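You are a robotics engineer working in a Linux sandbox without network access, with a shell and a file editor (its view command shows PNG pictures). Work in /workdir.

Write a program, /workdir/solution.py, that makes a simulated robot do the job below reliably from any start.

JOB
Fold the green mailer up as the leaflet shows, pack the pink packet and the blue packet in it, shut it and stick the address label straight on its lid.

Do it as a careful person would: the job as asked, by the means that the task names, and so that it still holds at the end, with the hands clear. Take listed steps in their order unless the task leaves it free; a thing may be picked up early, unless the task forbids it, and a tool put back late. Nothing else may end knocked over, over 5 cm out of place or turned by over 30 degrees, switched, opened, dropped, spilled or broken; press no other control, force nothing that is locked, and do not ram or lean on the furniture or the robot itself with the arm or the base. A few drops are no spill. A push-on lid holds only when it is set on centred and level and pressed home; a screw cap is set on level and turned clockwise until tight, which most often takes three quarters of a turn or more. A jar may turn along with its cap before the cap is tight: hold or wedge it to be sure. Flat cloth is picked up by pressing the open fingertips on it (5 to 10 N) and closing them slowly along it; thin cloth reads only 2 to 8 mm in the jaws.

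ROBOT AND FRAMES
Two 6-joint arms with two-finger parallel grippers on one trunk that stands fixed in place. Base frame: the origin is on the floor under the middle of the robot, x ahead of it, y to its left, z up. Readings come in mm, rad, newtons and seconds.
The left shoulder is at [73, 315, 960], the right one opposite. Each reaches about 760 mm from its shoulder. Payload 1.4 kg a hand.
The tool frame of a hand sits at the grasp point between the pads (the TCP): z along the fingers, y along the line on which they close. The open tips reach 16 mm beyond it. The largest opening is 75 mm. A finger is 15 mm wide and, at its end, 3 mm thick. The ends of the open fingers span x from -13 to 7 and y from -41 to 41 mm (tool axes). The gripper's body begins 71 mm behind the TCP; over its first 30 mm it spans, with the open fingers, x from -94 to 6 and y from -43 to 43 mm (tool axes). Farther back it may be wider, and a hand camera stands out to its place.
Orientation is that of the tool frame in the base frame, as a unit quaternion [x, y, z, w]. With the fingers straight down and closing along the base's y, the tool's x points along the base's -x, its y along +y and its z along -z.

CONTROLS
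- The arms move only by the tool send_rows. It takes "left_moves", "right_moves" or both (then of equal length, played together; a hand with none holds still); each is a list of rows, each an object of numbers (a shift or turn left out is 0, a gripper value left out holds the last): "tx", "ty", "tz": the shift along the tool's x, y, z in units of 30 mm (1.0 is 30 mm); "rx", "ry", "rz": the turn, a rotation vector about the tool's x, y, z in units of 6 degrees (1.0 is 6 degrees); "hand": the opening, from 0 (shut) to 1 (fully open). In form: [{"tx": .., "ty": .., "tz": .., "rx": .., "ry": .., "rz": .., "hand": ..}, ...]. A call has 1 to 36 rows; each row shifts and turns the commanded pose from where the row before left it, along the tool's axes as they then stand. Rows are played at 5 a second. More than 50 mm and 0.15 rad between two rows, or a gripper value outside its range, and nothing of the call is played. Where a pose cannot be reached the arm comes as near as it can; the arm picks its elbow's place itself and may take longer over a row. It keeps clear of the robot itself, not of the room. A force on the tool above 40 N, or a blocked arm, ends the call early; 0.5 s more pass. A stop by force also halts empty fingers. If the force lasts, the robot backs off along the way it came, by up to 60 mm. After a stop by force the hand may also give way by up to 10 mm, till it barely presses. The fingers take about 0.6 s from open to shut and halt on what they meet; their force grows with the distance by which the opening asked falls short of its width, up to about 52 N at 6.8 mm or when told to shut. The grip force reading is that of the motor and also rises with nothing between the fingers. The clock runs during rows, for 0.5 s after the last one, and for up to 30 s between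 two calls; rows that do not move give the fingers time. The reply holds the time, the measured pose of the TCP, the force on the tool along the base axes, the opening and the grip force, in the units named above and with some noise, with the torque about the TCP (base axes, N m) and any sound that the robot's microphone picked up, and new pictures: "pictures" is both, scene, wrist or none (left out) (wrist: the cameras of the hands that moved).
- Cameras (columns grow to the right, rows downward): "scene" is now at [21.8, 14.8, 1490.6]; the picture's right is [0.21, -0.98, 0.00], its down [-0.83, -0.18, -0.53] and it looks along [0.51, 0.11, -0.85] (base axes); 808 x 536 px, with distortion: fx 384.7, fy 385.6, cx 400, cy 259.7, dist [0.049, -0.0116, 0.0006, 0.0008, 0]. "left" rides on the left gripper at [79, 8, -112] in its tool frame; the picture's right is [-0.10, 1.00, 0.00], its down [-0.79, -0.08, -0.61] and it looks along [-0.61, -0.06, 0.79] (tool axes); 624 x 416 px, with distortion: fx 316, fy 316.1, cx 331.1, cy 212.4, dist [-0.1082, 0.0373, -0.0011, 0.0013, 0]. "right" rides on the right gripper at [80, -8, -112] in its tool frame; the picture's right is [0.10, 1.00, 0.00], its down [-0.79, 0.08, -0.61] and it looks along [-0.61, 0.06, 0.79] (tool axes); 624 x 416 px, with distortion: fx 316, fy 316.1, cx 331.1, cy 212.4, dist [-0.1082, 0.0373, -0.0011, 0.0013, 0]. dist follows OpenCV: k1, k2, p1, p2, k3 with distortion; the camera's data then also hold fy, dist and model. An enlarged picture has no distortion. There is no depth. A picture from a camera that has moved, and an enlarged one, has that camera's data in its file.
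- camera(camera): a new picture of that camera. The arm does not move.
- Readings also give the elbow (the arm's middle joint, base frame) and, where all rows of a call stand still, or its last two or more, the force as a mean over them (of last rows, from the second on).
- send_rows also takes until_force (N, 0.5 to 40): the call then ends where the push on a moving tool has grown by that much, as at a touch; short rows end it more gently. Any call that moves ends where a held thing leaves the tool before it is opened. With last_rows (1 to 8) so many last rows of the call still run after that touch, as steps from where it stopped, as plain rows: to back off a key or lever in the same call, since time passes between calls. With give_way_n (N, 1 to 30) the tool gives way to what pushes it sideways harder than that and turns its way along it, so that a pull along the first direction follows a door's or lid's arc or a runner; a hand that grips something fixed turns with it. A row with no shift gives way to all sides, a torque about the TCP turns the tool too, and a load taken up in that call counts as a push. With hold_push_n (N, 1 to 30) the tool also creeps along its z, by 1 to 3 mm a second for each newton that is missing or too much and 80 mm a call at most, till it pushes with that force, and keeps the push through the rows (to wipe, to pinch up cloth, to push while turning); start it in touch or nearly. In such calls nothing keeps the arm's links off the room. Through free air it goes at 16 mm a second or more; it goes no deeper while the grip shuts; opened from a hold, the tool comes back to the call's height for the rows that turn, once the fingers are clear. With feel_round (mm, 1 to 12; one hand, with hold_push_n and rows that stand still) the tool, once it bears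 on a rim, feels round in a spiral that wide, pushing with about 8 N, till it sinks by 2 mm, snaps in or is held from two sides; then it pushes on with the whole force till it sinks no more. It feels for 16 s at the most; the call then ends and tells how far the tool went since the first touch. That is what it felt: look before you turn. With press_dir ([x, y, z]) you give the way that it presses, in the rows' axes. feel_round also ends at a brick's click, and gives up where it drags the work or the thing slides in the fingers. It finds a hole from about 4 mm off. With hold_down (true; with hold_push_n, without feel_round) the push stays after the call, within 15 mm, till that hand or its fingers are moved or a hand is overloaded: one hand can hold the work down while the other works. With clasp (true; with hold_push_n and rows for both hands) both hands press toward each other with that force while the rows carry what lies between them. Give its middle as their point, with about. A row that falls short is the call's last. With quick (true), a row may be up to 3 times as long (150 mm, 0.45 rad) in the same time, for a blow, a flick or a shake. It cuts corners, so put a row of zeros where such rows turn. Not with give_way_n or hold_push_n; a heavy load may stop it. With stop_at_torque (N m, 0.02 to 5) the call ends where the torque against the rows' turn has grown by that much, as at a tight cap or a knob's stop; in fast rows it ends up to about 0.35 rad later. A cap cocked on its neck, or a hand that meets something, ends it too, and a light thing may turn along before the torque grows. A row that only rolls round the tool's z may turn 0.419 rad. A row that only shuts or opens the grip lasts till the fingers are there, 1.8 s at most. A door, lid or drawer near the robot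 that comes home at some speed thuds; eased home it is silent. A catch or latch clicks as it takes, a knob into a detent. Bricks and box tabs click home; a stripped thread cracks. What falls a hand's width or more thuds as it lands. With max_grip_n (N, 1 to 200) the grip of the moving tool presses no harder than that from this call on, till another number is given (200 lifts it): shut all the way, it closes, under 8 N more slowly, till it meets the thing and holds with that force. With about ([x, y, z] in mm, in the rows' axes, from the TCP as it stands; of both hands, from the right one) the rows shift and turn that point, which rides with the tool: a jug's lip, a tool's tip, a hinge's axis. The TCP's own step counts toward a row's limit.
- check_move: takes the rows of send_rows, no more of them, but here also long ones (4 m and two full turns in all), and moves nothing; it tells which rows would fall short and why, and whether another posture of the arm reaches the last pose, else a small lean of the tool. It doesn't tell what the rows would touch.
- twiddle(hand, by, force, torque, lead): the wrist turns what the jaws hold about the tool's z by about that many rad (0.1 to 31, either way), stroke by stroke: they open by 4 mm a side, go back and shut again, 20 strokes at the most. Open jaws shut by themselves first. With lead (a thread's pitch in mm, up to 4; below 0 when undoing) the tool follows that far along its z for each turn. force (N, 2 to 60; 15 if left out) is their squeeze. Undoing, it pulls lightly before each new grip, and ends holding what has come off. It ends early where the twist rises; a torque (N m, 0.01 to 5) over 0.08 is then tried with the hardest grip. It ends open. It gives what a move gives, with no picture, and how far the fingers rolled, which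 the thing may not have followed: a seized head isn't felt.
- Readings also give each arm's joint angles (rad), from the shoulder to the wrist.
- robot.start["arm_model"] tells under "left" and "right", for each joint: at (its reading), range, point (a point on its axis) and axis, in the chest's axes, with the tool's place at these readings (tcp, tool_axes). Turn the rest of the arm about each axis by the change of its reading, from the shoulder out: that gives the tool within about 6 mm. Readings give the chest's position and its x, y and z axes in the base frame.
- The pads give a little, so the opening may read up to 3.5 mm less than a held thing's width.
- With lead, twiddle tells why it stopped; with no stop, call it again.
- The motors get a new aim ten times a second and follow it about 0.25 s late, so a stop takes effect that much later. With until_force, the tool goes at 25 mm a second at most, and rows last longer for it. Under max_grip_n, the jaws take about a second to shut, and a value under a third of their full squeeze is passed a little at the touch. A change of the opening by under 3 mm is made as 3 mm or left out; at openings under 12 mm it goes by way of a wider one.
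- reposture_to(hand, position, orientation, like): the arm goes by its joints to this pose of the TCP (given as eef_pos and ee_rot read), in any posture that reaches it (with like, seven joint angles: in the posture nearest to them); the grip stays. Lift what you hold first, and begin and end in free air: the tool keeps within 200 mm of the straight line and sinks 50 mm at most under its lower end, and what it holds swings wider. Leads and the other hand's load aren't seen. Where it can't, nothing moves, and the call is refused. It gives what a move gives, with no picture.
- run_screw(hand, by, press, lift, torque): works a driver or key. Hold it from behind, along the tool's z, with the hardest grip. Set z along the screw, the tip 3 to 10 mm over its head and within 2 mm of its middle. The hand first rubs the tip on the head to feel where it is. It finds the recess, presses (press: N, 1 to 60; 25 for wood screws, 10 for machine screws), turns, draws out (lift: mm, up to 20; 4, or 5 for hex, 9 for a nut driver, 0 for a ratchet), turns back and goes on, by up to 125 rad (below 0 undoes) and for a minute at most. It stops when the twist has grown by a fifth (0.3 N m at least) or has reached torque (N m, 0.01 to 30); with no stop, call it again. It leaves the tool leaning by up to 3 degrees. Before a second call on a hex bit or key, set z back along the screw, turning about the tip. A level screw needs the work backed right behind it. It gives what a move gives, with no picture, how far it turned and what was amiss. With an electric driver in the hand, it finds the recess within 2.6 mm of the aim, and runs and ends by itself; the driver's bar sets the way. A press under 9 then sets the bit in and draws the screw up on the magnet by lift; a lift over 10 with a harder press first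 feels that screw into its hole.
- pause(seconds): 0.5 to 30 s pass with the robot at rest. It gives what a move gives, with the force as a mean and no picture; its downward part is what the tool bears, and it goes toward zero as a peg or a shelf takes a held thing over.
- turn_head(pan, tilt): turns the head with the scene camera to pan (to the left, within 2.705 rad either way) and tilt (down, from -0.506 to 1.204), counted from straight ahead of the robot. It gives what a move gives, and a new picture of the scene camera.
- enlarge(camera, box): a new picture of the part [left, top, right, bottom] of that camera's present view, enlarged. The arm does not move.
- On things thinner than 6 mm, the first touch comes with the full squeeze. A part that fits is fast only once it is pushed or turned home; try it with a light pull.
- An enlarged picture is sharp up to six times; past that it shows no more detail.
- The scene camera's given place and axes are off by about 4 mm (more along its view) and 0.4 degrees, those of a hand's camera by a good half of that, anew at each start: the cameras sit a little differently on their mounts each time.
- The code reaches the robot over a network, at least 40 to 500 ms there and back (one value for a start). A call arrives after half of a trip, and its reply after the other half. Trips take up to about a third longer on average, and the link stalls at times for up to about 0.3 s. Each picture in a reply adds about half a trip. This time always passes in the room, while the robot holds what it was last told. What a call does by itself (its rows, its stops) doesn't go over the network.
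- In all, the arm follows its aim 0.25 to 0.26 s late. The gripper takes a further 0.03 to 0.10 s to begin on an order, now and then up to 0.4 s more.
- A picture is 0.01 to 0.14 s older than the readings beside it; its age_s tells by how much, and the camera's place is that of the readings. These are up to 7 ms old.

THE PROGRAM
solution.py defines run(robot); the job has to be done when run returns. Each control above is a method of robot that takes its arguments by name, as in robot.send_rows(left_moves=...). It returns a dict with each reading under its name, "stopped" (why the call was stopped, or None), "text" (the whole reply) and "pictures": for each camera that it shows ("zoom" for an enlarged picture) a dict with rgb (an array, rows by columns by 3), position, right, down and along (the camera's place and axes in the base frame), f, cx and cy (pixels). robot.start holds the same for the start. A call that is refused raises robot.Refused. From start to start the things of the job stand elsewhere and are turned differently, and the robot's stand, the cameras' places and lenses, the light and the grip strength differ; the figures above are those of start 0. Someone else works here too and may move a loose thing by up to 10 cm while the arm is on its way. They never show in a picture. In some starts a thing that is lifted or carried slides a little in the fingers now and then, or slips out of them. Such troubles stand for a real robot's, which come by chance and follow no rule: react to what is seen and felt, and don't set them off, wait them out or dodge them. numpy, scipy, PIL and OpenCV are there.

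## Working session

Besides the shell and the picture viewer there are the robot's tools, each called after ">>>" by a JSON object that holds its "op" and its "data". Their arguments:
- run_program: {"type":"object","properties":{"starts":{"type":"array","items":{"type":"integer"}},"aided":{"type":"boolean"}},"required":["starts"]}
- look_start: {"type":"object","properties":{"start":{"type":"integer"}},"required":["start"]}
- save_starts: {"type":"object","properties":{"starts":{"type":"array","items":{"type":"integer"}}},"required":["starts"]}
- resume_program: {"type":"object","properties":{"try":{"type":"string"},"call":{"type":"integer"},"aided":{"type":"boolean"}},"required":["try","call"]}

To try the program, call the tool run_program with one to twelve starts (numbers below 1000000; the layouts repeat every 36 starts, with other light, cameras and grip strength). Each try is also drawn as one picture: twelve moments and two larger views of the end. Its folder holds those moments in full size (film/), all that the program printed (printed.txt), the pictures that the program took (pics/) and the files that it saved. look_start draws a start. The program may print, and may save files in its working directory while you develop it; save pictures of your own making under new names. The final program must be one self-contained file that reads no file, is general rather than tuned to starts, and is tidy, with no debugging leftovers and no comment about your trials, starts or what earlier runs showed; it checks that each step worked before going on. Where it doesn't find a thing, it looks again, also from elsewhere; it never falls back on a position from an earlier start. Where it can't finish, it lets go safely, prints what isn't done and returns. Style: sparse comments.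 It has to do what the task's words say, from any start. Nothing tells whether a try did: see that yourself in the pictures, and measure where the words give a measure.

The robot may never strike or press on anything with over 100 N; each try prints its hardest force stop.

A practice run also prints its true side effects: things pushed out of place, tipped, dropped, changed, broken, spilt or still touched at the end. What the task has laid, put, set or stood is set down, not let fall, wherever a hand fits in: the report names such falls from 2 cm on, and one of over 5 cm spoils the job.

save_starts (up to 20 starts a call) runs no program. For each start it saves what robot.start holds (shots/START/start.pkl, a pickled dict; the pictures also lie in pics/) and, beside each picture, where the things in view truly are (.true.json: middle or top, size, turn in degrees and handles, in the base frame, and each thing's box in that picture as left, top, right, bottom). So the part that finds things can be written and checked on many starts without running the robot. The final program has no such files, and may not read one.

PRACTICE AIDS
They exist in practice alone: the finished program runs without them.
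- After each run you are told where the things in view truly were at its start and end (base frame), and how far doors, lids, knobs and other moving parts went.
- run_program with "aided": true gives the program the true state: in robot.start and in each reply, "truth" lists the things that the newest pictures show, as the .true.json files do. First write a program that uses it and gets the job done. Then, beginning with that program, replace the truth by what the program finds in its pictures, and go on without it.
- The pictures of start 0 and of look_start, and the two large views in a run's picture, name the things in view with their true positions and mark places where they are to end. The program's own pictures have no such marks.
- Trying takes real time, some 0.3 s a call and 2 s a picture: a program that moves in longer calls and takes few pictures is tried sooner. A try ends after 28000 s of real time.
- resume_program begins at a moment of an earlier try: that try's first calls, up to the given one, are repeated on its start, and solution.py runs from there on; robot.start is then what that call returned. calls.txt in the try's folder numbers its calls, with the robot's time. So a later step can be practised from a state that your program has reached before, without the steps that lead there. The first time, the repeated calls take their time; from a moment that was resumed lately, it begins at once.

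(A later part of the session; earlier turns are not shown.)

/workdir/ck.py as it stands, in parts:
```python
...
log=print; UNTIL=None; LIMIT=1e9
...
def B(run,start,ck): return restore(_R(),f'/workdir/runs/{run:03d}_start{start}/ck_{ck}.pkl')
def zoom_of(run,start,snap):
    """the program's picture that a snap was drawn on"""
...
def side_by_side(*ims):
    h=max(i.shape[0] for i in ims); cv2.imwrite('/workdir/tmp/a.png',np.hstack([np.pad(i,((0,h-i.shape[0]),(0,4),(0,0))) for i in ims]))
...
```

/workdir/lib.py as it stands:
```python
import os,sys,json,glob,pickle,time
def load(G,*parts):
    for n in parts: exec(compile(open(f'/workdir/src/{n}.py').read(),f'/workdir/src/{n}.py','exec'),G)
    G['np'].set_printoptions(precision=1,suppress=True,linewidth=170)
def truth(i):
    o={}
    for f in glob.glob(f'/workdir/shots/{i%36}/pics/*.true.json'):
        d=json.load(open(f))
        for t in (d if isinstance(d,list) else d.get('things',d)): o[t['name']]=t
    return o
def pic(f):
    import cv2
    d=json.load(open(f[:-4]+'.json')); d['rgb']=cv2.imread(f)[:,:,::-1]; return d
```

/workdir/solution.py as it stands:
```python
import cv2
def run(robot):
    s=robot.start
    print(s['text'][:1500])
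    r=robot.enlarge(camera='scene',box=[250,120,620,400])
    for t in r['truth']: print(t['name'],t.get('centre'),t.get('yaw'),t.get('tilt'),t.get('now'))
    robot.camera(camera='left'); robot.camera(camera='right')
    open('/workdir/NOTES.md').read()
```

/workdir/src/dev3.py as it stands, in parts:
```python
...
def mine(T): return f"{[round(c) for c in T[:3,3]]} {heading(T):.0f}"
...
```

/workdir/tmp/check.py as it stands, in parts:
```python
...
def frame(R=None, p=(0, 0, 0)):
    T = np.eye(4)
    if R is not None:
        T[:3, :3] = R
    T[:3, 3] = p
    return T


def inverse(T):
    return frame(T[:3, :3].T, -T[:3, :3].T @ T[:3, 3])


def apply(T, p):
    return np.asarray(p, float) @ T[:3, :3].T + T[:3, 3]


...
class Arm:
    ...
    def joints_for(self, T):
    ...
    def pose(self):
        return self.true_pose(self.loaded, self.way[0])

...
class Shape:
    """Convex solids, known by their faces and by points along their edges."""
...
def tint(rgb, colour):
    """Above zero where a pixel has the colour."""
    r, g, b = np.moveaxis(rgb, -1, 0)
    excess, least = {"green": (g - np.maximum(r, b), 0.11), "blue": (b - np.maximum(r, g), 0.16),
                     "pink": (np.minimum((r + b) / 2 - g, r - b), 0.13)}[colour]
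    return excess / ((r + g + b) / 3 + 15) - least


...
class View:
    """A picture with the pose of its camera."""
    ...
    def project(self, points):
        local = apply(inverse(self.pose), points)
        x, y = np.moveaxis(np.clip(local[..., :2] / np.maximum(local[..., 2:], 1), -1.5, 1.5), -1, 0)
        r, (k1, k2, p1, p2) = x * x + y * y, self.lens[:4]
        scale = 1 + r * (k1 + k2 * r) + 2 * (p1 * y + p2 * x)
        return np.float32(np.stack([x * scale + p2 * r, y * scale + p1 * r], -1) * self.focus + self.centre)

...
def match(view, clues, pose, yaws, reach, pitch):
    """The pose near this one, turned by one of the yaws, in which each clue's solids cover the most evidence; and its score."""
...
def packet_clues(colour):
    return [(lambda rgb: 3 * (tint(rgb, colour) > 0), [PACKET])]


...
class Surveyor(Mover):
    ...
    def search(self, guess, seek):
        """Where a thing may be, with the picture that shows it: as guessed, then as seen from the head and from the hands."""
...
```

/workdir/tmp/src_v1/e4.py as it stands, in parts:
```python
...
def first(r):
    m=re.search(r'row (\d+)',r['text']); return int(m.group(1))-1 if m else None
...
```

>>> {"op": "resume_program", "data": {"try": "105_start434", "call": 218, "aided": true}}

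```text
start 434: the program ran to its end; ended at 432 s after 3 calls; force stops 0; side effects: order box lid is still touched; order box left dust is still touched; picture: runs/106_start434/film.png
truly, at the start (base frame, mm): green mailer middle [411.0, -113.0, 741.0], turned -120.0 degrees; pink packet middle [587.0, 106.0, 749.0], turned 84.0 degrees; green mailer inside top [415.0, -115.0, 743.0], turned -120.0 degrees; blue packet middle [511.0, 259.0, 749.0], turned 47.0 degrees; address label middle [604.0, -450.0, 815.0], turned -104.0 degrees; green mailer left front ear middle [391.0, 28.0, 741.0], turned to -0.0 degrees (shut 90.0, open 0.0); green mailer front wall middle [334.0, -67.0, 741.0], turned to 0.0 degrees (shut 90.0, open 0.0); green mailer right front ear middle [278.0, -164.0, 741.0], turned to -0.0 degrees (shut 90.0, open 0.0); green mailer right outer wall middle [351.0, -216.0, 741.0], turned to -0.0 degrees (shut 90.0, open 0.0); green mailer right wall top middle [333.0, -246.0, 741.0], turned to 0.0 degrees (shut 90.0, open 0.0); green mailer left outer wall middle [472.0, -9.0, 741.0], turned to -0.0 degrees (shut 90.0, open 0.0); green mailer right inner wall middle [316.0, -276.0, 741.0], turned to 0.0 degrees (shut 90.0, open 0.0); green mailer left wall top middle [490.0, 21.0, 741.0], turned to 0.0 degrees (shut 90.0, open 0.0); green mailer left inner wall middle [507.0, 50.0, 741.0], turned to 0.0 degrees (shut 90.0, open 0.0); green mailer right back ear middle [432.0, -254.0, 741.0], turned to 0.0 degrees (shut 90.0, open 0.0); green mailer back wall middle [490.0, -159.0, 741.0], turned to -0.0 degrees (shut 90.0, open 0.0)
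truly, at the end (base frame, mm): green mailer middle [303.0, -72.0, 743.0], turned -100.0 degrees; pink packet middle [592.0, 194.0, 749.0], turned 85.0 degrees; green mailer inside top [307.0, -73.0, 745.0], turned -100.0 degrees; blue packet middle [511.0, 259.0, 749.0], turned 47.0 degrees; address label middle [604.0, -450.0, 815.0], turned -104.0 degrees; green mailer left lid wing middle [433.0, 6.0, 858.0], turned to 0.6 degrees (shut 90.0, open 0.0); green mailer back wall middle [378.0, -85.0, 777.0], turned to 49.5 degrees (shut 90.0, open 0.0); green mailer lid middle [415.0, -93.0, 856.0], turned to 11.5 degrees (shut 90.0, open 0.0); green mailer left back ear middle [396.0, 24.0, 777.0], turned to 0.3 degrees (shut 90.0, open 0.0); green mailer front wall middle [244.0, -62.0, 766.0], turned to 95.0 degrees (shut 90.0, open 0.0); green mailer right back ear middle [358.0, -195.0, 774.0], turned to 0.5 degrees (shut 90.0, open 0.0); green mailer tuck flap middle [446.0, -99.0, 935.0], turned to 0.0 degrees (shut 90.0, open 0.0); green mailer right outer wall middle [282.0, -190.0, 741.0], turned to -0.0 degrees (shut 90.0, open 0.0); green mailer left outer wall middle [324.0, 46.0, 744.0], turned to 0.2 degrees (shut 90.0, open 0.0); green mailer right lid wing middle [398.0, -192.0, 856.0], turned to 1.2 degrees (shut 90.0, open 0.0); green mailer right front ear middle [209.0, -162.0, 763.0], turned to -41.0 degrees (shut 90.0, open 0.0)
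truly, parts that move: green mailer left front ear turns from 90 (shut) to 0 (open) degrees: -0 at the start, -71.9 to -0 on the way, -40.8 at the end; green mailer front wall turns from 90 (shut) to 0 (open) degrees: 0 at the start, 0 to 159.1 on the way, 95 at the end; green mailer right front ear turns from 90 (shut) to 0 (open) degrees: -0 at the start, -71.9 to -0 on the way, -41 at the end; green mailer right outer wall turns from 90 (shut) to 0 (open) degrees: -0 at the start, -0 to 1.1 on the way, -0 at the end; green mailer right wall top turns from 90 (shut) to 0 (open) degrees: 0 at the start, 0 to 0.7 on the way, 0.7 at the end; green mailer left outer wall turns from 90 (shut) to 0 (open) degrees: -0 at the start, -0 to 3.5 on the way, 0.2 at the end; green mailer right inner wall turns from 90 (shut) to 0 (open) degrees: 0 at the start, 0 to 0.5 on the way, 0.5 at the end; green mailer left wall top turns from 90 (shut) to 0 (open) degrees: 0 at the start, 0 to 0 on the way, -0 at the end
t: 431.7
left_eef_pos: [425.7, -18.8, 858.5]
left_ee_rot: [0.556, 0.575, -0.524, 0.295]
left_wrist_force: [1.6, -0.3, 0.9]
left_ft_torque: [0.0, 0.1, 0.01]
left_opening: 2.3
left_grip_force: 58.9
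left_joint angles: [0.407, 0.782, 0.0, 1.6, 0.281, 0.318, -0.782]
left_elbow: [249.1, 218.9, 1147.0]
right_eef_pos: [333.7, -87.6, 783.8]
right_ee_rot: [-0.614, 0.74, 0.109, 0.251]
right_wrist_force: [-0.4, 0.2, -0.2]
right_ft_torque: [0.02, 0.01, -0.03]
right_opening: 0.0
right_grip_force: 45.1
right_joint angles: [0.623, 0.319, 0.0, 2.396, -0.077, 1.326, -0.698]
right_elbow: [143.9, -239.9, 1211.1]
left joints allow a turn about the tool's z of: [1.222, -2.967]
right joints allow a turn about the tool's z of: [2.967, -1.396]
chest position: [-0.0, -0.0, 959.9]
chest axes: [[1.0, 0.0, 0.0], [0.0, 1.0, 0.0], [0.0, 0.0, 1.0]]
head pan, tilt: [0.0, 0.998]
stopped in row 20 (right hand): the held thing left the tool; the commanded pose is now the measured one
green mailer [304.0, -72.0, 742.0] -100.0 7 None
pink packet [592.0, 194.0, 749.0] 85.0 0 None
green mailer inside None -100.0 None None
blue packet [511.0, 259.0, 749.0] 47.0 0 None
address label [604.0, -450.0, 815.0] -104.0 0 None
green mailer left lid wing [433.0, 6.0, 857.0] None None 0.7
green mailer back wall [379.0, -85.0, 776.0] None None 50.3
green mailer lid [416.0, -93.0, 856.0] None None 11.8
green mailer left back ear [397.0, 25.0, 776.0] None None 0.3
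green mailer front wall [245.0, -62.0, 767.0] None None 95.1
green mailer right back ear [358.0, -194.0, 773.0] None None 0.5
green mailer tuck flap [446.0, -99.0, 935.0] None None 0.0
green mailer right outer wall [283.0, -190.0, 741.0] None None 0.0
green mailer left outer wall [325.0, 47.0, 744.0] None None 0.1
green mailer right lid wing [398.0, -191.0, 855.0] None None 1.2
green mailer right front ear [210.0, -162.0, 764.0] None None -41.0
```

```bash
cd /workdir && cp tmp/final_v2.py solution.py && python3 - <<'E'
exec(open('/workdir/ck.py').read())
a=cv2.imread('runs/105_start434/pics/248_zoom.png'); b=zoom_of(103,362,42)['rgb'][:,:,::-1].astype(np.uint8)
print(a.shape,b.shape)
side_by_side(*[cv2.resize(i[200:500,120:640],None,fx=1.9,fy=1.9,interpolation=2) for i in (a,b)])
E
sed -n 72,83p runs/103_start362/log.txt | cut -c1-150; sed -n 160,184p runs/103_start362/calls.txt | tr '\n' ';'; grep -n "held thing" -B8 -A6 runs/103_start367/log.txt | cut -c1-170
```

```text
(539, 808, 3) (539, 808, 3)
== 4 raise the back wall | call 159 t 338.2 real 635 cpu 13
  plan raise the back wall [-5, 29, 8, 77, 28, 16, 25, 185, 17] {}
  plan break the back crease [41, 10, 110] {}
  glance s041 313 13 [378, -112, 740] -95 true [380, -111, 741] -95 Lfe=-34 Rfe=-34
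     r miss [-0.1 -0.6 -1. ] F [ 1.5  0.  -0. ] extra [-0.] read [-0.   2.7 -1.5]
     r miss [ 0.6 -0.6 -0.9] F [ 2.2  0.  -0. ] extra [0.1] read [3.  1.8 0.4]
     r miss [ 2.7 -0.7 -0.3] F [ 2.2  0.  -0. ] extra [0.8] read [ 4.4 -0.9 -0.6]
     r miss [ 0.6 -0.5 -0.3] F [ 2.2  0.  -0. ] extra [0.9] read [3.1 0.4 0.2]
     r miss [ 1.4 -0.  -0.8] F [ 2.2  0.  -0. ] extra [1.1] read [ 2.4 -0.1 -1.3]
     r miss [ 1.3 -0.1 -1.3] F [2.2 0.  0. ] extra [1.3] read [ 5.6 -0.3 -1.2]
  glance s042 281 40 [282, -76, 889] -87 true [287, -77, 888] -87 tilt 51 Lfe=-34 Rfe=-34 back=23 front=62
  lid off [-2. -3. -2.]
160 348.6 s send_rows;161 348.8 s enlarge;162 350.9 s send_rows;163 351.9 s send_rows;164 352.9 s send_rows;165 354.0 s send_rows;166 359.4 s send_rows;167 361.4 s send_rows;168 362.3 s send_rows;169 363.4 s send_rows;170 364.9 s send_rows;171 366.2 s send_rows;172 367.4 s send_rows;173 368.6 s send_rows;174 369.8 s send_rows;175 371.0 s send_rows;176 372.2 s send_rows;177 374.2 s send_rows;178 376.8 s send_rows;179 382.2 s send_rows;180 383.2 s reposture_to;181 386.4 s send_rows;182 387.4 s send_rows;183 387.6 s enlarge;184 392.4 s send_rows;99-     r miss [ 3.5 14.7 -1.5] F [ 2.2 -0.  -0. ] extra [3.] read [ 4.9  3.8 -0.7]
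100-     r miss [ 3.5 14.7 -1.3] F [ 2.2 -0.  -0. ] extra [3.] read [3.3 3.2 0.2]
101-     r miss [ 3.5 14.7 -1.4] F [ 2.2 -0.  -0. ] extra [3.] read [ 3.7  3.2 -0.4]
102-     r miss [ 3.5 14.7 -1.3] F [ 2.2 -0.  -0. ] extra [3.] read [3.3 3.2 0.2]
103-  glance s050 307 59 [281, -92, 866] -83 true [285, -91, 866] -83 tilt 41 Lfe=-39 Rfe=-39 back=16 front=73
104-  lid off [-15.  -5.  -0.]
105-     l miss [-13.2  -1.8   3.7] F [ 3.7 -2.5  0. ] extra [-1.2] read [ 4.2 -4.5  2. ]
106-     r miss [-31.2   6.6 -17.7] F [ 3.7 -0.  -1. ] extra [-3.5] read [ 2.3 -1.1 -7.9]
107:!! 505.8 stopped in row 2 (right hand): the held thing left the tool; the commanded pose is now the measured one
108-     l miss [-15.4  -1.5   3. ] F [ 3.7 -2.5  0. ] extra [-2.7] read [ 1.  -1.5  1.5]
109-     r miss [ 5.3  5.  -8.8] F [ 3.7 -0.  -1. ] extra [-3.] read [ 0.  -0.8 -0.9]
110-     l miss [-13.1   0.1   3.8] F [ 3.7 -2.5  0. ] extra [-3.9] read [-0.5 -4.1  1.6]
111-     r miss [ 6.6  3.9 -6.4] F [ 3.7 -0.  -1. ] extra [-2.2] read [ 2.4 -0.1 -2.1]
112-     l miss [-1.7 -3.8  4.5] F [ 5.7 -1.1 -0. ] extra [-4.] read [ 1.4 -1.8  1.3]
113-     r miss [-8.   1.5 -8.7] F [ 5.2 -0.  -1. ] extra [-3.1] read [-0.1 -0.8  0. ]
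```

View /workdir/tmp/a.png

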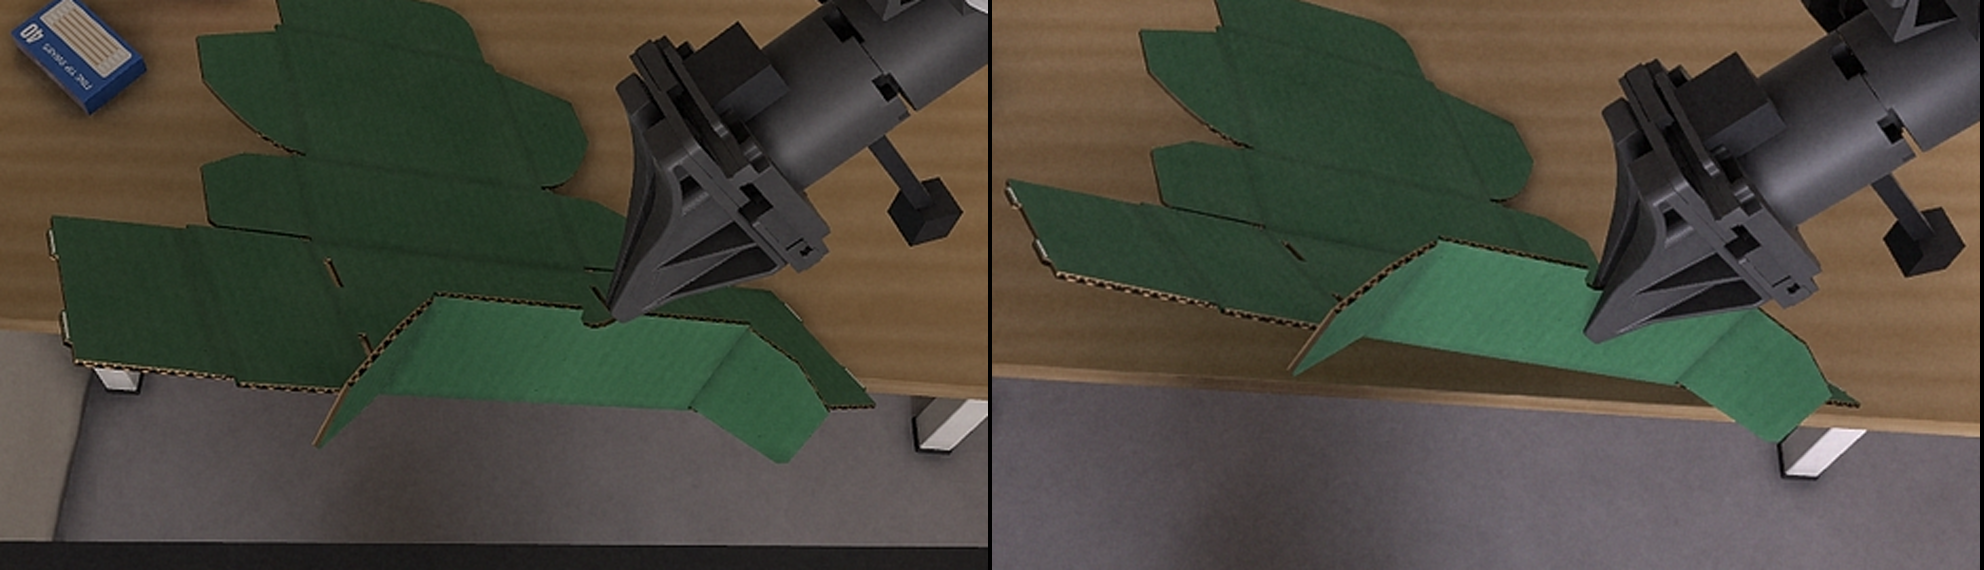

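```bash
cd /workdir && sed -n 86,103p runs/103_start367/log.txt | cut -c1-150;  sed -n 113,135p runs/103_start367/log.txt | cut -c1-150 | grep -v " r miss"; python3 - <<'E'
import re,glob,numpy as np
R=[]
for f in sorted(glob.glob('runs/09*/log.txt')+glob.glob('runs/10*/log.txt')):
    L=open(f).read().split('\n')
    for i,l in enumerate(L):
        if l.startswith('  plan break the back'):
            M=[];off=None;first=[]
            for t in L[i+1:]:
                if t.startswith(('==','FAILED')): break
                m=re.search(r'([lr]) miss \[(.*?)\]',t)
                if t.startswith('  lid off'): off=t[9:]
                elif m and off is None: M.append([float(x) for x in m[2].split()])
                elif m: first.append([float(x) for x in m[2].split()])
            if M: R.append((np.array(M)[:,1].max(),np.array(M)[:,1].min(),f[5:-8],len(M),off,first[:2]))
R.sort(key=lambda r:r[0]); print(len(R))
for r in R[-12:]: print(r)
R.sort(key=lambda r:r[1])
for r in R[:5]: print(r)
E
```

```text
  plan move the box [1, 0, 0, 0, 0, 0] {}
  glance s047 212 1 [395, -43, 740] -96 true [398, -42, 741] -96 Lfe=-39 Rfe=-39 front=95
  look s048 432 0 [368, -107, 740] -81 true [370, -106, 742] -81 Rfe=-39 front=94
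  plan raise the back wall [-4, 28, -1, 65, 29, 16, 19, 188, 15] {}
  plan break the back crease [43, 16, 58] {}
  glance s049 326 12 [368, -107, 740] -81 true [370, -106, 742] -81 Lfe=-39 Rfe=-39 front=94
     r miss [ 0.3 -0.4 -0.5] F [ 1.5 -0.  -0. ] extra [0.1] read [ 0.6  3.5 -2.3]
     r miss [ 1.4 -0.3 -0.7] F [ 2.2 -0.  -0. ] extra [0.5] read [ 3.5  2.4 -0.8]
     r miss [-0.4 -1.5  0.8] F [ 2.2 -0.  -0. ] extra [0.4] read [1.7 0.3 0.3]
     r miss [ 3.5  5.  -0.3] F [ 2.2 -0.  -0. ] extra [1.] read [ 4.3  3.1 -2.4]
     r miss [ 3.9 10.2 -0.6] F [ 2.2 -0.  -0. ] extra [1.7] read [ 5.9  2.6 -0.7]
     r miss [ 5.3 14.4 -1.4] F [ 2.2 -0.  -0. ] extra [2.4] read [3.8 1.9 0. ]
     r miss [ 5.  14.4 -1. ] F [ 2.2 -0.  -0. ] extra [3.] read [5.6 2.9 1. ]
     r miss [ 3.5 14.7 -1.5] F [ 2.2 -0.  -0. ] extra [3.] read [ 4.9  3.8 -0.7]
     r miss [ 3.5 14.7 -1.3] F [ 2.2 -0.  -0. ] extra [3.] read [3.3 3.2 0.2]
     r miss [ 3.5 14.7 -1.4] F [ 2.2 -0.  -0. ] extra [3.] read [ 3.7  3.2 -0.4]
     r miss [ 3.5 14.7 -1.3] F [ 2.2 -0.  -0. ] extra [3.] read [3.3 3.2 0.2]
  glance s050 307 59 [281, -92, 866] -83 true [285, -91, 866] -83 tilt 41 Lfe=-39 Rfe=-39 back=16 front=73
     l miss [-2.5 -3.6  5.2] F [ 5.7 -1.1 -0. ] extra [-4.] read [ 2.4 -0.  -1.5]
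     l miss [-2.9 -3.7  4.9] F [ 5.7 -1.1 -0. ] extra [-4.] read [ 1.5  0.7 -0.1]
     l miss [-0.7 -8.6  4.8] F [7. 0. 0.] extra [-4.] read [ 4.2 -1.2 -1. ]
     l miss [-2.6 -9.4  5.4] F [7. 0. 0.] extra [-4.] read [ 2.  -0.2  0.3]
     l miss [-3.2 -9.2  5.6] F [7. 0. 0.] extra [-4.] read [3.  0.7 0.4]
     l miss [  6.  -12.3   5.2] F [7. 0. 0.] extra [-3.5] read [ 5.3 -1.8  0.2]
     l miss [  4.8 -13.3   4.9] F [7. 0. 0.] extra [-3.1] read [ 6.3 -2.2  2.3]
     l miss [  4.7 -13.7   4.5] F [7. 0. 0.] extra [-2.7] read [ 5.5 -4.   1.5]
     l miss [-14.  -22.3   5.2] F [9.5 0.  0. ] extra [-3.9] read [ 6.3 -1.6  0.7]
     l miss [-13.4 -22.8   4.8] F [9.5 0.  0. ] extra [-4.] read [ 4.8 -1.9 -0.8]
     l miss [-12.3 -22.6   4.4] F [9.5 0.  0. ] extra [-4.] read [ 5.3 -3.9  1.9]
111
(np.float64(4.3), np.float64(-11.5), '090_start30', 32, None, [])
(np.float64(4.4), np.float64(-5.3), '091_start63', 39, None, [])
(np.float64(4.5), np.float64(-11.4), '091_start38', 36, None, [])
(np.float64(5.2), np.float64(-6.4), '092_start43', 41, None, [])
(np.float64(5.3), np.float64(-5.4), '090_start25', 46, None, [])
(np.float64(5.5), np.float64(-12.3), '092_start48', 50, None, [])
(np.float64(6.4), np.float64(-12.2), '092_start69', 46, None, [])
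(np.float64(7.3), np.float64(2.3), '104_start1029', 10, ' [-3.  1. -2.]', [[-6.4, 0.7, 1.0], [5.5, -1.0, -10.2]])
(np.float64(8.0), np.float64(-0.2), '092_start56', 11, None, [])
(np.float64(8.1), np.float64(-9.1), '092_start54', 50, None, [])
(np.float64(11.3), np.float64(-0.9), '100_start123', 8, ' [-12.  -5.  -0.]', [[-6.2, 3.3, 4.5], [11.3, 2.2, -20.6]])
(np.float64(14.7), np.float64(-1.5), '103_start367', 11, ' [-15.  -5.  -0.]', [[-13.2, -1.8, 3.7], [-31.2, 6.6, -17.7]])
(np.float64(0.8), np.float64(-16.6), '090_start35', 44, None, [])
(np.float64(1.6), np.float64(-16.6), '090_start32', 43, None, [])
(np.float64(2.7), np.float64(-13.3), '091_start65', 39, None, [])
(np.float64(5.5), np.float64(-12.3), '092_start48', 50, None, [])
(np.float64(6.4), np.float64(-12.2), '092_start69', 46, None, [])
```

```bash
cd /workdir && python3 - <<'E'
import re,glob,numpy as np
R=[]
for f in sorted(glob.glob('runs/08[3-9]*/log.txt')+glob.glob('runs/09*/log.txt')+glob.glob('runs/10*/log.txt')):
    L=open(f).read().split('\n')
    for i,l in enumerate(L):
        if l.startswith('  plan break the back'):
            M=[];off=None;first=[];g=0;sn=None
            for t in L[i+1:]:
                if t.startswith(('==','FAILED')): break
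                m=re.search(r'([lr]) miss \[(.*?)\]',t)
                if t.startswith('  glance'): sn=t[9:13]
                if t.startswith('  lid off'): off=t[9:]
                if M and not m: g=1
                if m and m[1]=='l': g=1
                if m: (first if g else M).append([float(x) for x in m[2].split()])
            if M: R.append((float(np.array(M)[:,1].max()),f[5:-8],sn,np.array(M)[:,1].round().astype(int).tolist(),off,first[:2]))
R.sort(key=lambda r:r[0]); print(len(R))
for r in R[-14:]: print(r)
E
python3 - <<'E'
exec(open('/workdir/ck.py').read())
import re
ims=[]
for run,st in((103,367),(100,123),(104,1029)):
    L=open(f'runs/{run}_start{st}/log.txt').read().split('\n'); i=[k for k,l in enumerate(L) if 'lid off' in l][0]
    b=zoom_of(run,st,int(L[i-1][10:13]))['rgb'][:,:,::-1].astype(np.uint8); ims.append(cv2.resize(b[200:500,120:640],None,fx=1.25,fy=1.25))
side_by_side(*ims)
E
```

```text
123
(1.8, '095_start59', 's061', [2, 1, 1, 0, 0, 0], ' [-1. -1. -1.]', [[-6.4, -0.8, -0.1], [3.6, -3.5, 0.6]])
(2.0, '090_start27', 's060', [2, 2, 2, 1, 0, 0, 0], None, [[-5.9, 0.4, 1.8], [2.4, -2.6, 2.2]])
(2.2, '095_start51', 's067', [2, 2, 2, 1, 0, 0, 0, 0, 0], ' [ 1. -0. -1.]', [[-5.6, 2.1, 1.5], [2.3, -3.5, 1.8]])
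(2.2, '102_start384', 's052', [2, 1, 1, 1, 0, 0, -1], ' [ 1. -6. -2.]', [[-17.9, 5.2, 1.1], [-8.7, -3.0, 0.3]])
(2.4, '083_start18', 's050', [2, 1, 1, 1, 0, 0], None, [[-9.1, 0.8, 0.3], [2.9, -2.2, 0.8]])
(2.4, '092_start50', 's071', [2, 2, 1, 0, 0, -1, -1, -1, -1], None, [[-4.1, 1.4, 1.8], [1.1, -2.5, 1.1]])
(2.5, '102_start389', 's047', [2, 2, 1, 0, 0, -1, 0], ' [1. 1. 0.]', [[-5.2, -0.7, 1.2], [2.9, -1.3, 2.0]])
(2.7, '091_start65', 's053', [3, 2, 2, 0, 1, 1, 0], None, [[-5.9, -2.4, -0.8], [4.9, -1.5, -0.0]])
(2.7, '092_start119', 's046', [3, 3, 2, 1, 0, 0], None, [[-8.6, 2.9, 1.7], [3.5, -1.1, 0.7]])
(3.0, '092_start75', 's056', [3, 2, 2, 0, -1, -1, -2, -2, -2, -2, -2], None, [[-3.4, -0.5, 0.9], [1.4, -1.4, 3.4]])
(7.3, '104_start1029', 's052', [3, 2, 2, 5, 6, 7, 7, 7, 7, 7], ' [-3.  1. -2.]', [[-6.4, 0.7, 1.0], [5.5, -1.0, -10.2]])
(8.0, '092_start56', 's061', [0, 0, 0, 0, 5, 5, 6, 8, 8, 8, 8], None, [])
(11.3, '100_start123', 's057', [0, 0, -1, 2, 5, 9, 11, 11], ' [-12.  -5.  -0.]', [[-6.2, 3.3, 4.5], [11.3, 2.2, -20.6]])
(14.7, '103_start367', 's050', [0, 0, -2, 5, 10, 14, 14, 15, 15, 15, 15], ' [-15.  -5.  -0.]', [[-13.2, -1.8, 3.7], [-31.2, 6.6, -17.7]])
```

View /workdir/tmp/a.png

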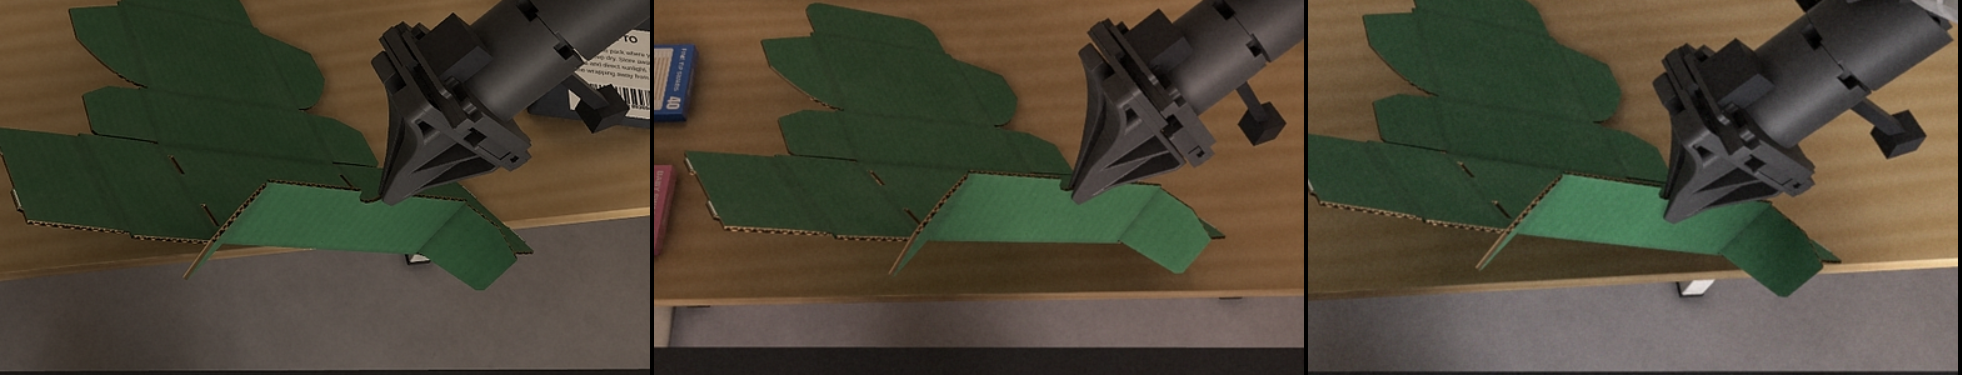

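```bash
cd /workdir && python3 - <<'E'
import re,glob,numpy as np
N=r'\[(-?\d+), (-?\d+), (-?\d+)\] (-?\d+)'
R=[]
for f in sorted(glob.glob('runs/08[3-9]*/log.txt')+glob.glob('runs/09*/log.txt')+glob.glob('runs/10*/log.txt')):
    L=open(f).read().split('\n')
    for i,l in enumerate(L):
        m=re.match(r'  hover s\d+ (\w+) '+N+r' (\S+) true '+N,l)
        if m:
            fs=[t for t in L[:i] if re.match(r'  find s\d+ '+m[1],t)]
            if not fs: continue
            p=np.array(re.search(N,fs[-1]).groups(),float); t0=re.search('true '+N,fs[-1]); s=np.array(m.groups()[1:5],float); t=np.array(m.groups()[6:10],float)
            moved=np.linalg.norm(np.array(t0.groups(),float)[:2]-t[:2]) if t0 else -1
            a=np.radians(p[3]); d=(s-p)[:2]; pl=[x for x in L[:i] if x.startswith('  plan carry')][-1]
            R.append((round(np.linalg.norm(d),1),round(d@[np.cos(a),np.sin(a)]),round(d@[-np.sin(a),np.cos(a)]),round(moved),float(m[6]),f[5:-8],re.search(r'\[.*?\]',pl)[0]))
R.sort(); print(len(R))
for r in R[-32:]: print(*r)
print(sorted((r[4],r[3]) for r in R)[:14])
E
python3 - <<'E'
exec(open('/workdir/ck.py').read())
b=B(103,364,1); arm=b.left
p=pic('runs/105_start436/pics/087_left.png'); s=pickle.load(open('shots/4/start.pkl','rb')); n='left'
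cam=inverse(frame(Rotation.from_quat(s[n+'_ee_rot']).as_matrix(),s[n+'_eef_pos']))@View(s['pictures'][n],np.eye(4)).pose
arm.read=View(p,np.eye(4)).pose@inverse(cam); arm.q=arm.aim=arm.joints_for(arm.read); arm.lead=np.zeros(6)
v=View(p,arm.pose@arm.mount@inverse(arm.read)); st=b.loose['blue']
seen,score=match(v,packet_clues('blue'),st,range(-30,31,3),40,2); print(mine(st),mine(seen),score,(inverse(st)@seen)[:3,3],v.eye)
print(match(v,packet_clues('blue'),st,range(-30,31,3),10,2)[1])
im=np.nan_to_num(v.rgb)[:,:,::-1].astype(np.uint8).copy(); m=im.copy(); m[tint(v.rgb,'blue')>0]=(255,0,255)
for T,c in((st,(0,255,0)),(seen,(0,0,255))):
    for q in v.project(apply(T,Shape(PACKET,pitch=8).points)): cv2.circle(im,tuple(int(k) for k in q),1,c)
side_by_side(im,m)
E
```

```text
330
6.0 0 -6 0 1.42 096_start241 [-1, 0, 0, 19, 8, 3, 24]
6.0 0 -6 0 1.55 091_start66 [-1, 0, 0, 20, 14, 3, 35]
6.0 1 -6 0 1.35 092_start67 [-1, 0, 0, 22, 8, 4, 20]
6.0 1 -6 0 1.44 104_start426 [-1, 0, 0, 20, 15, 3, 35]
6.0 5 -3 0 1.44 100_start112 [-1, 180, 0, 31, 5]
6.3 -1 -6 0 1.44 100_start138 [-1, 0, 0, 21, 15, 4, 35]
6.3 3 -6 0 1.42 096_start102 [-1, 0, 0, 20, 15, 4, 35]
6.3 6 -2 0 1.53 090_start26 [-1, 0, 0, 30, 8, 4, 21]
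7.2 -4 -6 0 1.27 092_start50 [-1, 0, 0, 37, 5, 7, 21]
8.5 7 -5 0 1.43 102_start362 [-1, 180, 0, 44, 1]
8.5 8 -2 0 1.19 100_start112 [-1, 180, 0, 39, 8]
8.9 -3 9 0 1.4 103_start385 [-1, 180, 0, 44, 0]
8.9 5 -8 0 1.56 096_start74 [-1, 180, 0, 44, 0]
10.0 7 -7 0 1.43 103_start362 [-1, 180, 0, 44, 1]
10.8 4 10 0 1.29 091_start62 [-1, 180, 0, 45, 0]
12.2 -2 12 0 1.37 090_start26 [-1, 180, 0, 45, -1]
14.0 1 -14 0 1.63 091_start38 [-1, 180, 0, 44, 0]
40.0 40 -1 65 0.63 100_start155 [-1, 180, 0, 37, 7, 7, 25]
40.8 27 -30 87 0.59 090_start29 [-1, 0, 0, 15, 0]
40.8 34 23 82 0.94 092_start119 [1, 0, 0, 27, 16, 3, 35]
41.2 -40 -11 98 0.44 090_start28 [-1, 0, 0, 20, 14, 4, 34]
41.8 39 -14 91 1.05 083_start13 [-1, 0, 0, 19, 13, 2, 29]
43.1 -17 39 85 0.56 095_start64 [-1, 0, 0, 18, 13, 2, 35]
43.9 -25 -36 79 0.69 091_start65 [-1, 0, 0, 15, 0]
47.7 -19 -44 85 0.64 091_start63 [-1, 0, 0, 15, 0]
50.0 -36 35 78 0.6 100_start115 [-1, 180, 0, 15, 0]
50.0 -28 -42 69 0.0 083_start16 [1, 180, 0, 29, 13, 4, 29]
51.2 -4 -51 98 0.62 100_start129 [-1, 180, 0, 15, 0]
56.6 -36 -43 67 0.99 091_start62 [-1, 0, 0, 31, 8, 4, 22]
56.6 4 56 68 0.9 091_start39 [-1, 0, 0, 15, 0]
56.6 30 48 98 0.33 092_start48 [-1, 180, 0, 20, 13, 4, 35]
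57.3 15 -55 59 1.04 103_start393 [-1, 0, 0, 19, 8, 4, 22]
[(0.0, 69), (0.33, 98), (0.44, 98), (0.56, 85), (0.59, 87), (0.6, 78), (0.62, 98), (0.63, 65), (0.64, 85), (0.69, 79), (0.9, 68), (0.94, 82), (0.99, 67), (1.04, 59)]
[426, 243, 749] 146 [412, 265, 749] 173 0.696988 [ 23.9 -10.5   0. ] [291.9 343.9 832. ]
0.7885856
```

View /workdir/tmp/a.png

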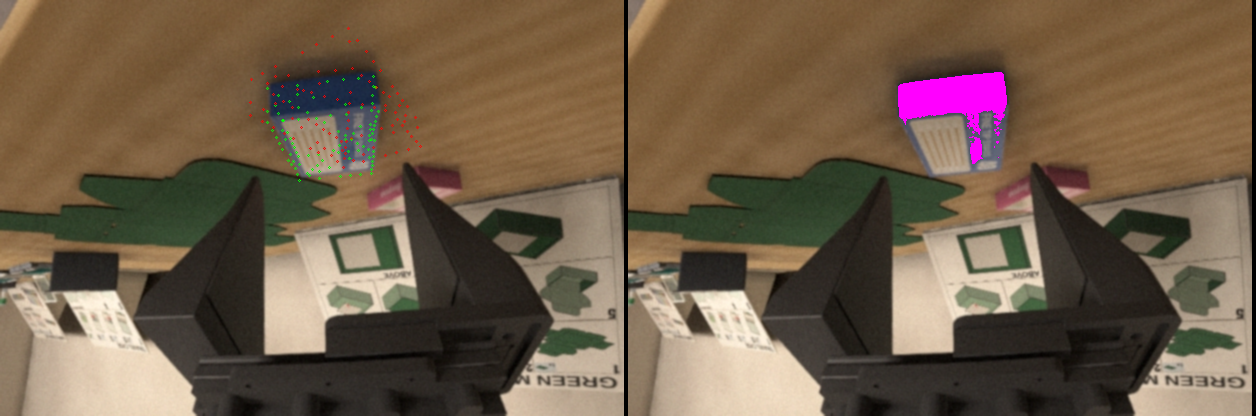

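```bash
cd /workdir && python3 - <<'E'
import re,glob,numpy as np
N=r'\[(-?\d+), (-?\d+), (-?\d+)\] (-?\d+)'
S={}
for f in sorted(glob.glob('runs/08*/log.txt')+glob.glob('runs/09*/log.txt')+glob.glob('runs/10*/log.txt')):
    for l in open(f):
        m=re.match(r'  find s\d+ (\w+( at)?) '+N+r' (\S+) true '+N,l)
        if m and np.hypot(int(m[3])-int(m[8]),int(m[4])-int(m[9]))<15: S.setdefault((m[1],int(m[5])>752),[]).append((float(m[7]),f[5:-8]))
for k,v in S.items(): print(k,len(v),sorted(set(v))[:6],np.median([a for a,_ in v]))
E
grep -n "force" runs/09[1-9]*/log.txt runs/10*/log.txt | cut -c1-170 | head; D=runs/105_start435/pics; ls $D/*left.png $D/*right.png | tail -12 | tr '\n' ' ';  python3 dry.py 3 | grep -A7 "pack the\|lay the blank" | cut -c1-170
```

```text
('pink', False) 646 [(0.95, '083_start16'), (1.22, '083_start16'), (1.23, '083_start16'), (1.24, '083_start16'), (1.31, '083_start22'), (1.32, '095_start58')] 1.55
('blue', False) 594 [(1.17, '080_start11'), (1.18, '080_start11'), (1.24, '103_start363'), (1.25, '100_start111'), (1.25, '103_start363'), (1.26, '080_start11')] 1.48
('label', True) 367 [(1.11, '091_start45'), (1.14, '100_start126'), (1.14, '104_start409'), (1.15, '080_start2'), (1.15, '103_start388'), (1.16, '092_start119')] 1.21
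('pink', True) 105 [(0.83, '095_start57'), (0.93, '092_start49'), (0.97, '090_start35'), (0.97, '104_start420'), (0.98, '092_start44'), (0.98, '096_start99')] 1.13
('blue', True) 103 [(0.8, '092_start44'), (0.81, '090_start35'), (0.88, '104_start1016'), (0.9, '100_start116'), (0.91, '090_start24'), (0.91, '102_start391')] 1.06
('label at', True) 110 [(0.09, '083_start13'), (0.2, '091_start63'), (0.74, '080_start8'), (0.8, '091_start41'), (0.84, '091_start45'), (0.84, '104_start1016')] 0.93
runs/091_start41/log.txt:283:!! 1170.3 stopped in row 2 (right hand): the force on the tool passed its limit at 41 N (the readings are from after the stop); the commanded
runs/091_start41/log.txt:291:!! 1217.8 stopped in row 1 (right hand): the force on the tool passed its limit at 41 N (the readings are from after the stop); the commanded
runs/091_start42/log.txt:64:!! 281.9 stopped in row 8 (right hand): the force on the tool passed its limit at 40 N (the readings are from after the stop); the commanded p
runs/091_start83/log.txt:102:!! 441.0 stopped in row 10 (left hand): the force on the tool passed its limit at 47 N (the readings are from after the stop); the commanded 
runs/091_start83/log.txt:170:!! 707.6 stopped in row 9 (left hand): the force on the tool passed its limit at 40 N (the readings are from after the stop); the commanded p
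runs/092_start69/log.txt:67:!! 306.4 stopped in row 5 (right hand): the force on the tool passed its limit at 41 N (the readings are from after the stop); the commanded p
runs/092_start69/log.txt:82:!! 365.6 stopped in row 4 (right hand): the force on the tool passed its limit at 43 N (the readings are from after the stop); the commanded p
runs/095_start59/log.txt:62:!! 298.8 stopped in row 10 (right hand): the force on the tool passed its limit at 40 N (the readings are from after the stop); the commanded 
runs/096_start241/log.txt:50:!! 238.3 stopped in row 10 (right hand): the force on the tool passed its limit at 40 N (the readings are from after the stop); the commanded
runs/100_start115/log.txt:283:!! 1057.1 stopped in row 8 (right hand): the force on the tool passed its limit at 40 N (the readings are from after the stop); the commande
runs/105_start435/pics/045_right.png runs/105_start435/pics/048_right.png runs/105_start435/pics/051_right.png runs/105_start435/pics/054_right.png runs/105_start435/pics/057_right.png runs/105_start435/pics/060_right.png runs/105_start435/pics/062_right.png runs/105_start435/pics/065_right.png runs/105_start435/pics/068_right.png runs/105_start435/pics/084_left.png runs/105_start435/pics/604_left.png runs/105_start435/pics/633_left.png == lay the blank out [419, -120, 740] -89 5 s cpu 1
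  course [(24, [[432, -71, -97]])]
  plan carry the blue packet [-1, 0, 0, 15, 0] {}
  set [-0.  1.  0.]
  plan carry the pink packet [-1, 0, 0, -16, 0] {}
  set [-0.  1.  0.]
  plan slide the blank [7, 1, 7, -2, -1, 0, 0, 0] {}
  course [(24, [[432, -71, -97]])]
--
== pack the pink packet [390, -69, 740] -107 687 s cpu 36
  plan carry the pink packet [-1, 0, 0, 18, 10, 3, 35] {'left trunk': (5, 0), 'left fingers': (3, 8)}
  set [-1. -1.  0.]
== pack the blue packet [390, -69, 740] -107 718 s cpu 38
  plan carry the blue packet [-1, 0, 0, 23, 8, 7, 22] {}
  set [1. 1. 0.]
== crease the right wing [390, -69, 740] -107 747 s cpu 39
  plan crease a flap of the lid [0, 0, -15, 21, 35, 103, 194, 43, 0] {}
== crease the left wing [365, 0, 740] -105 786 s cpu 40
  plan crease a flap of the lid [7, -123, 12, 18, 36, 103, 193, 41, 0] {}
== crease the tuck flap [372, -123, 740] -78 828 s cpu 41
```

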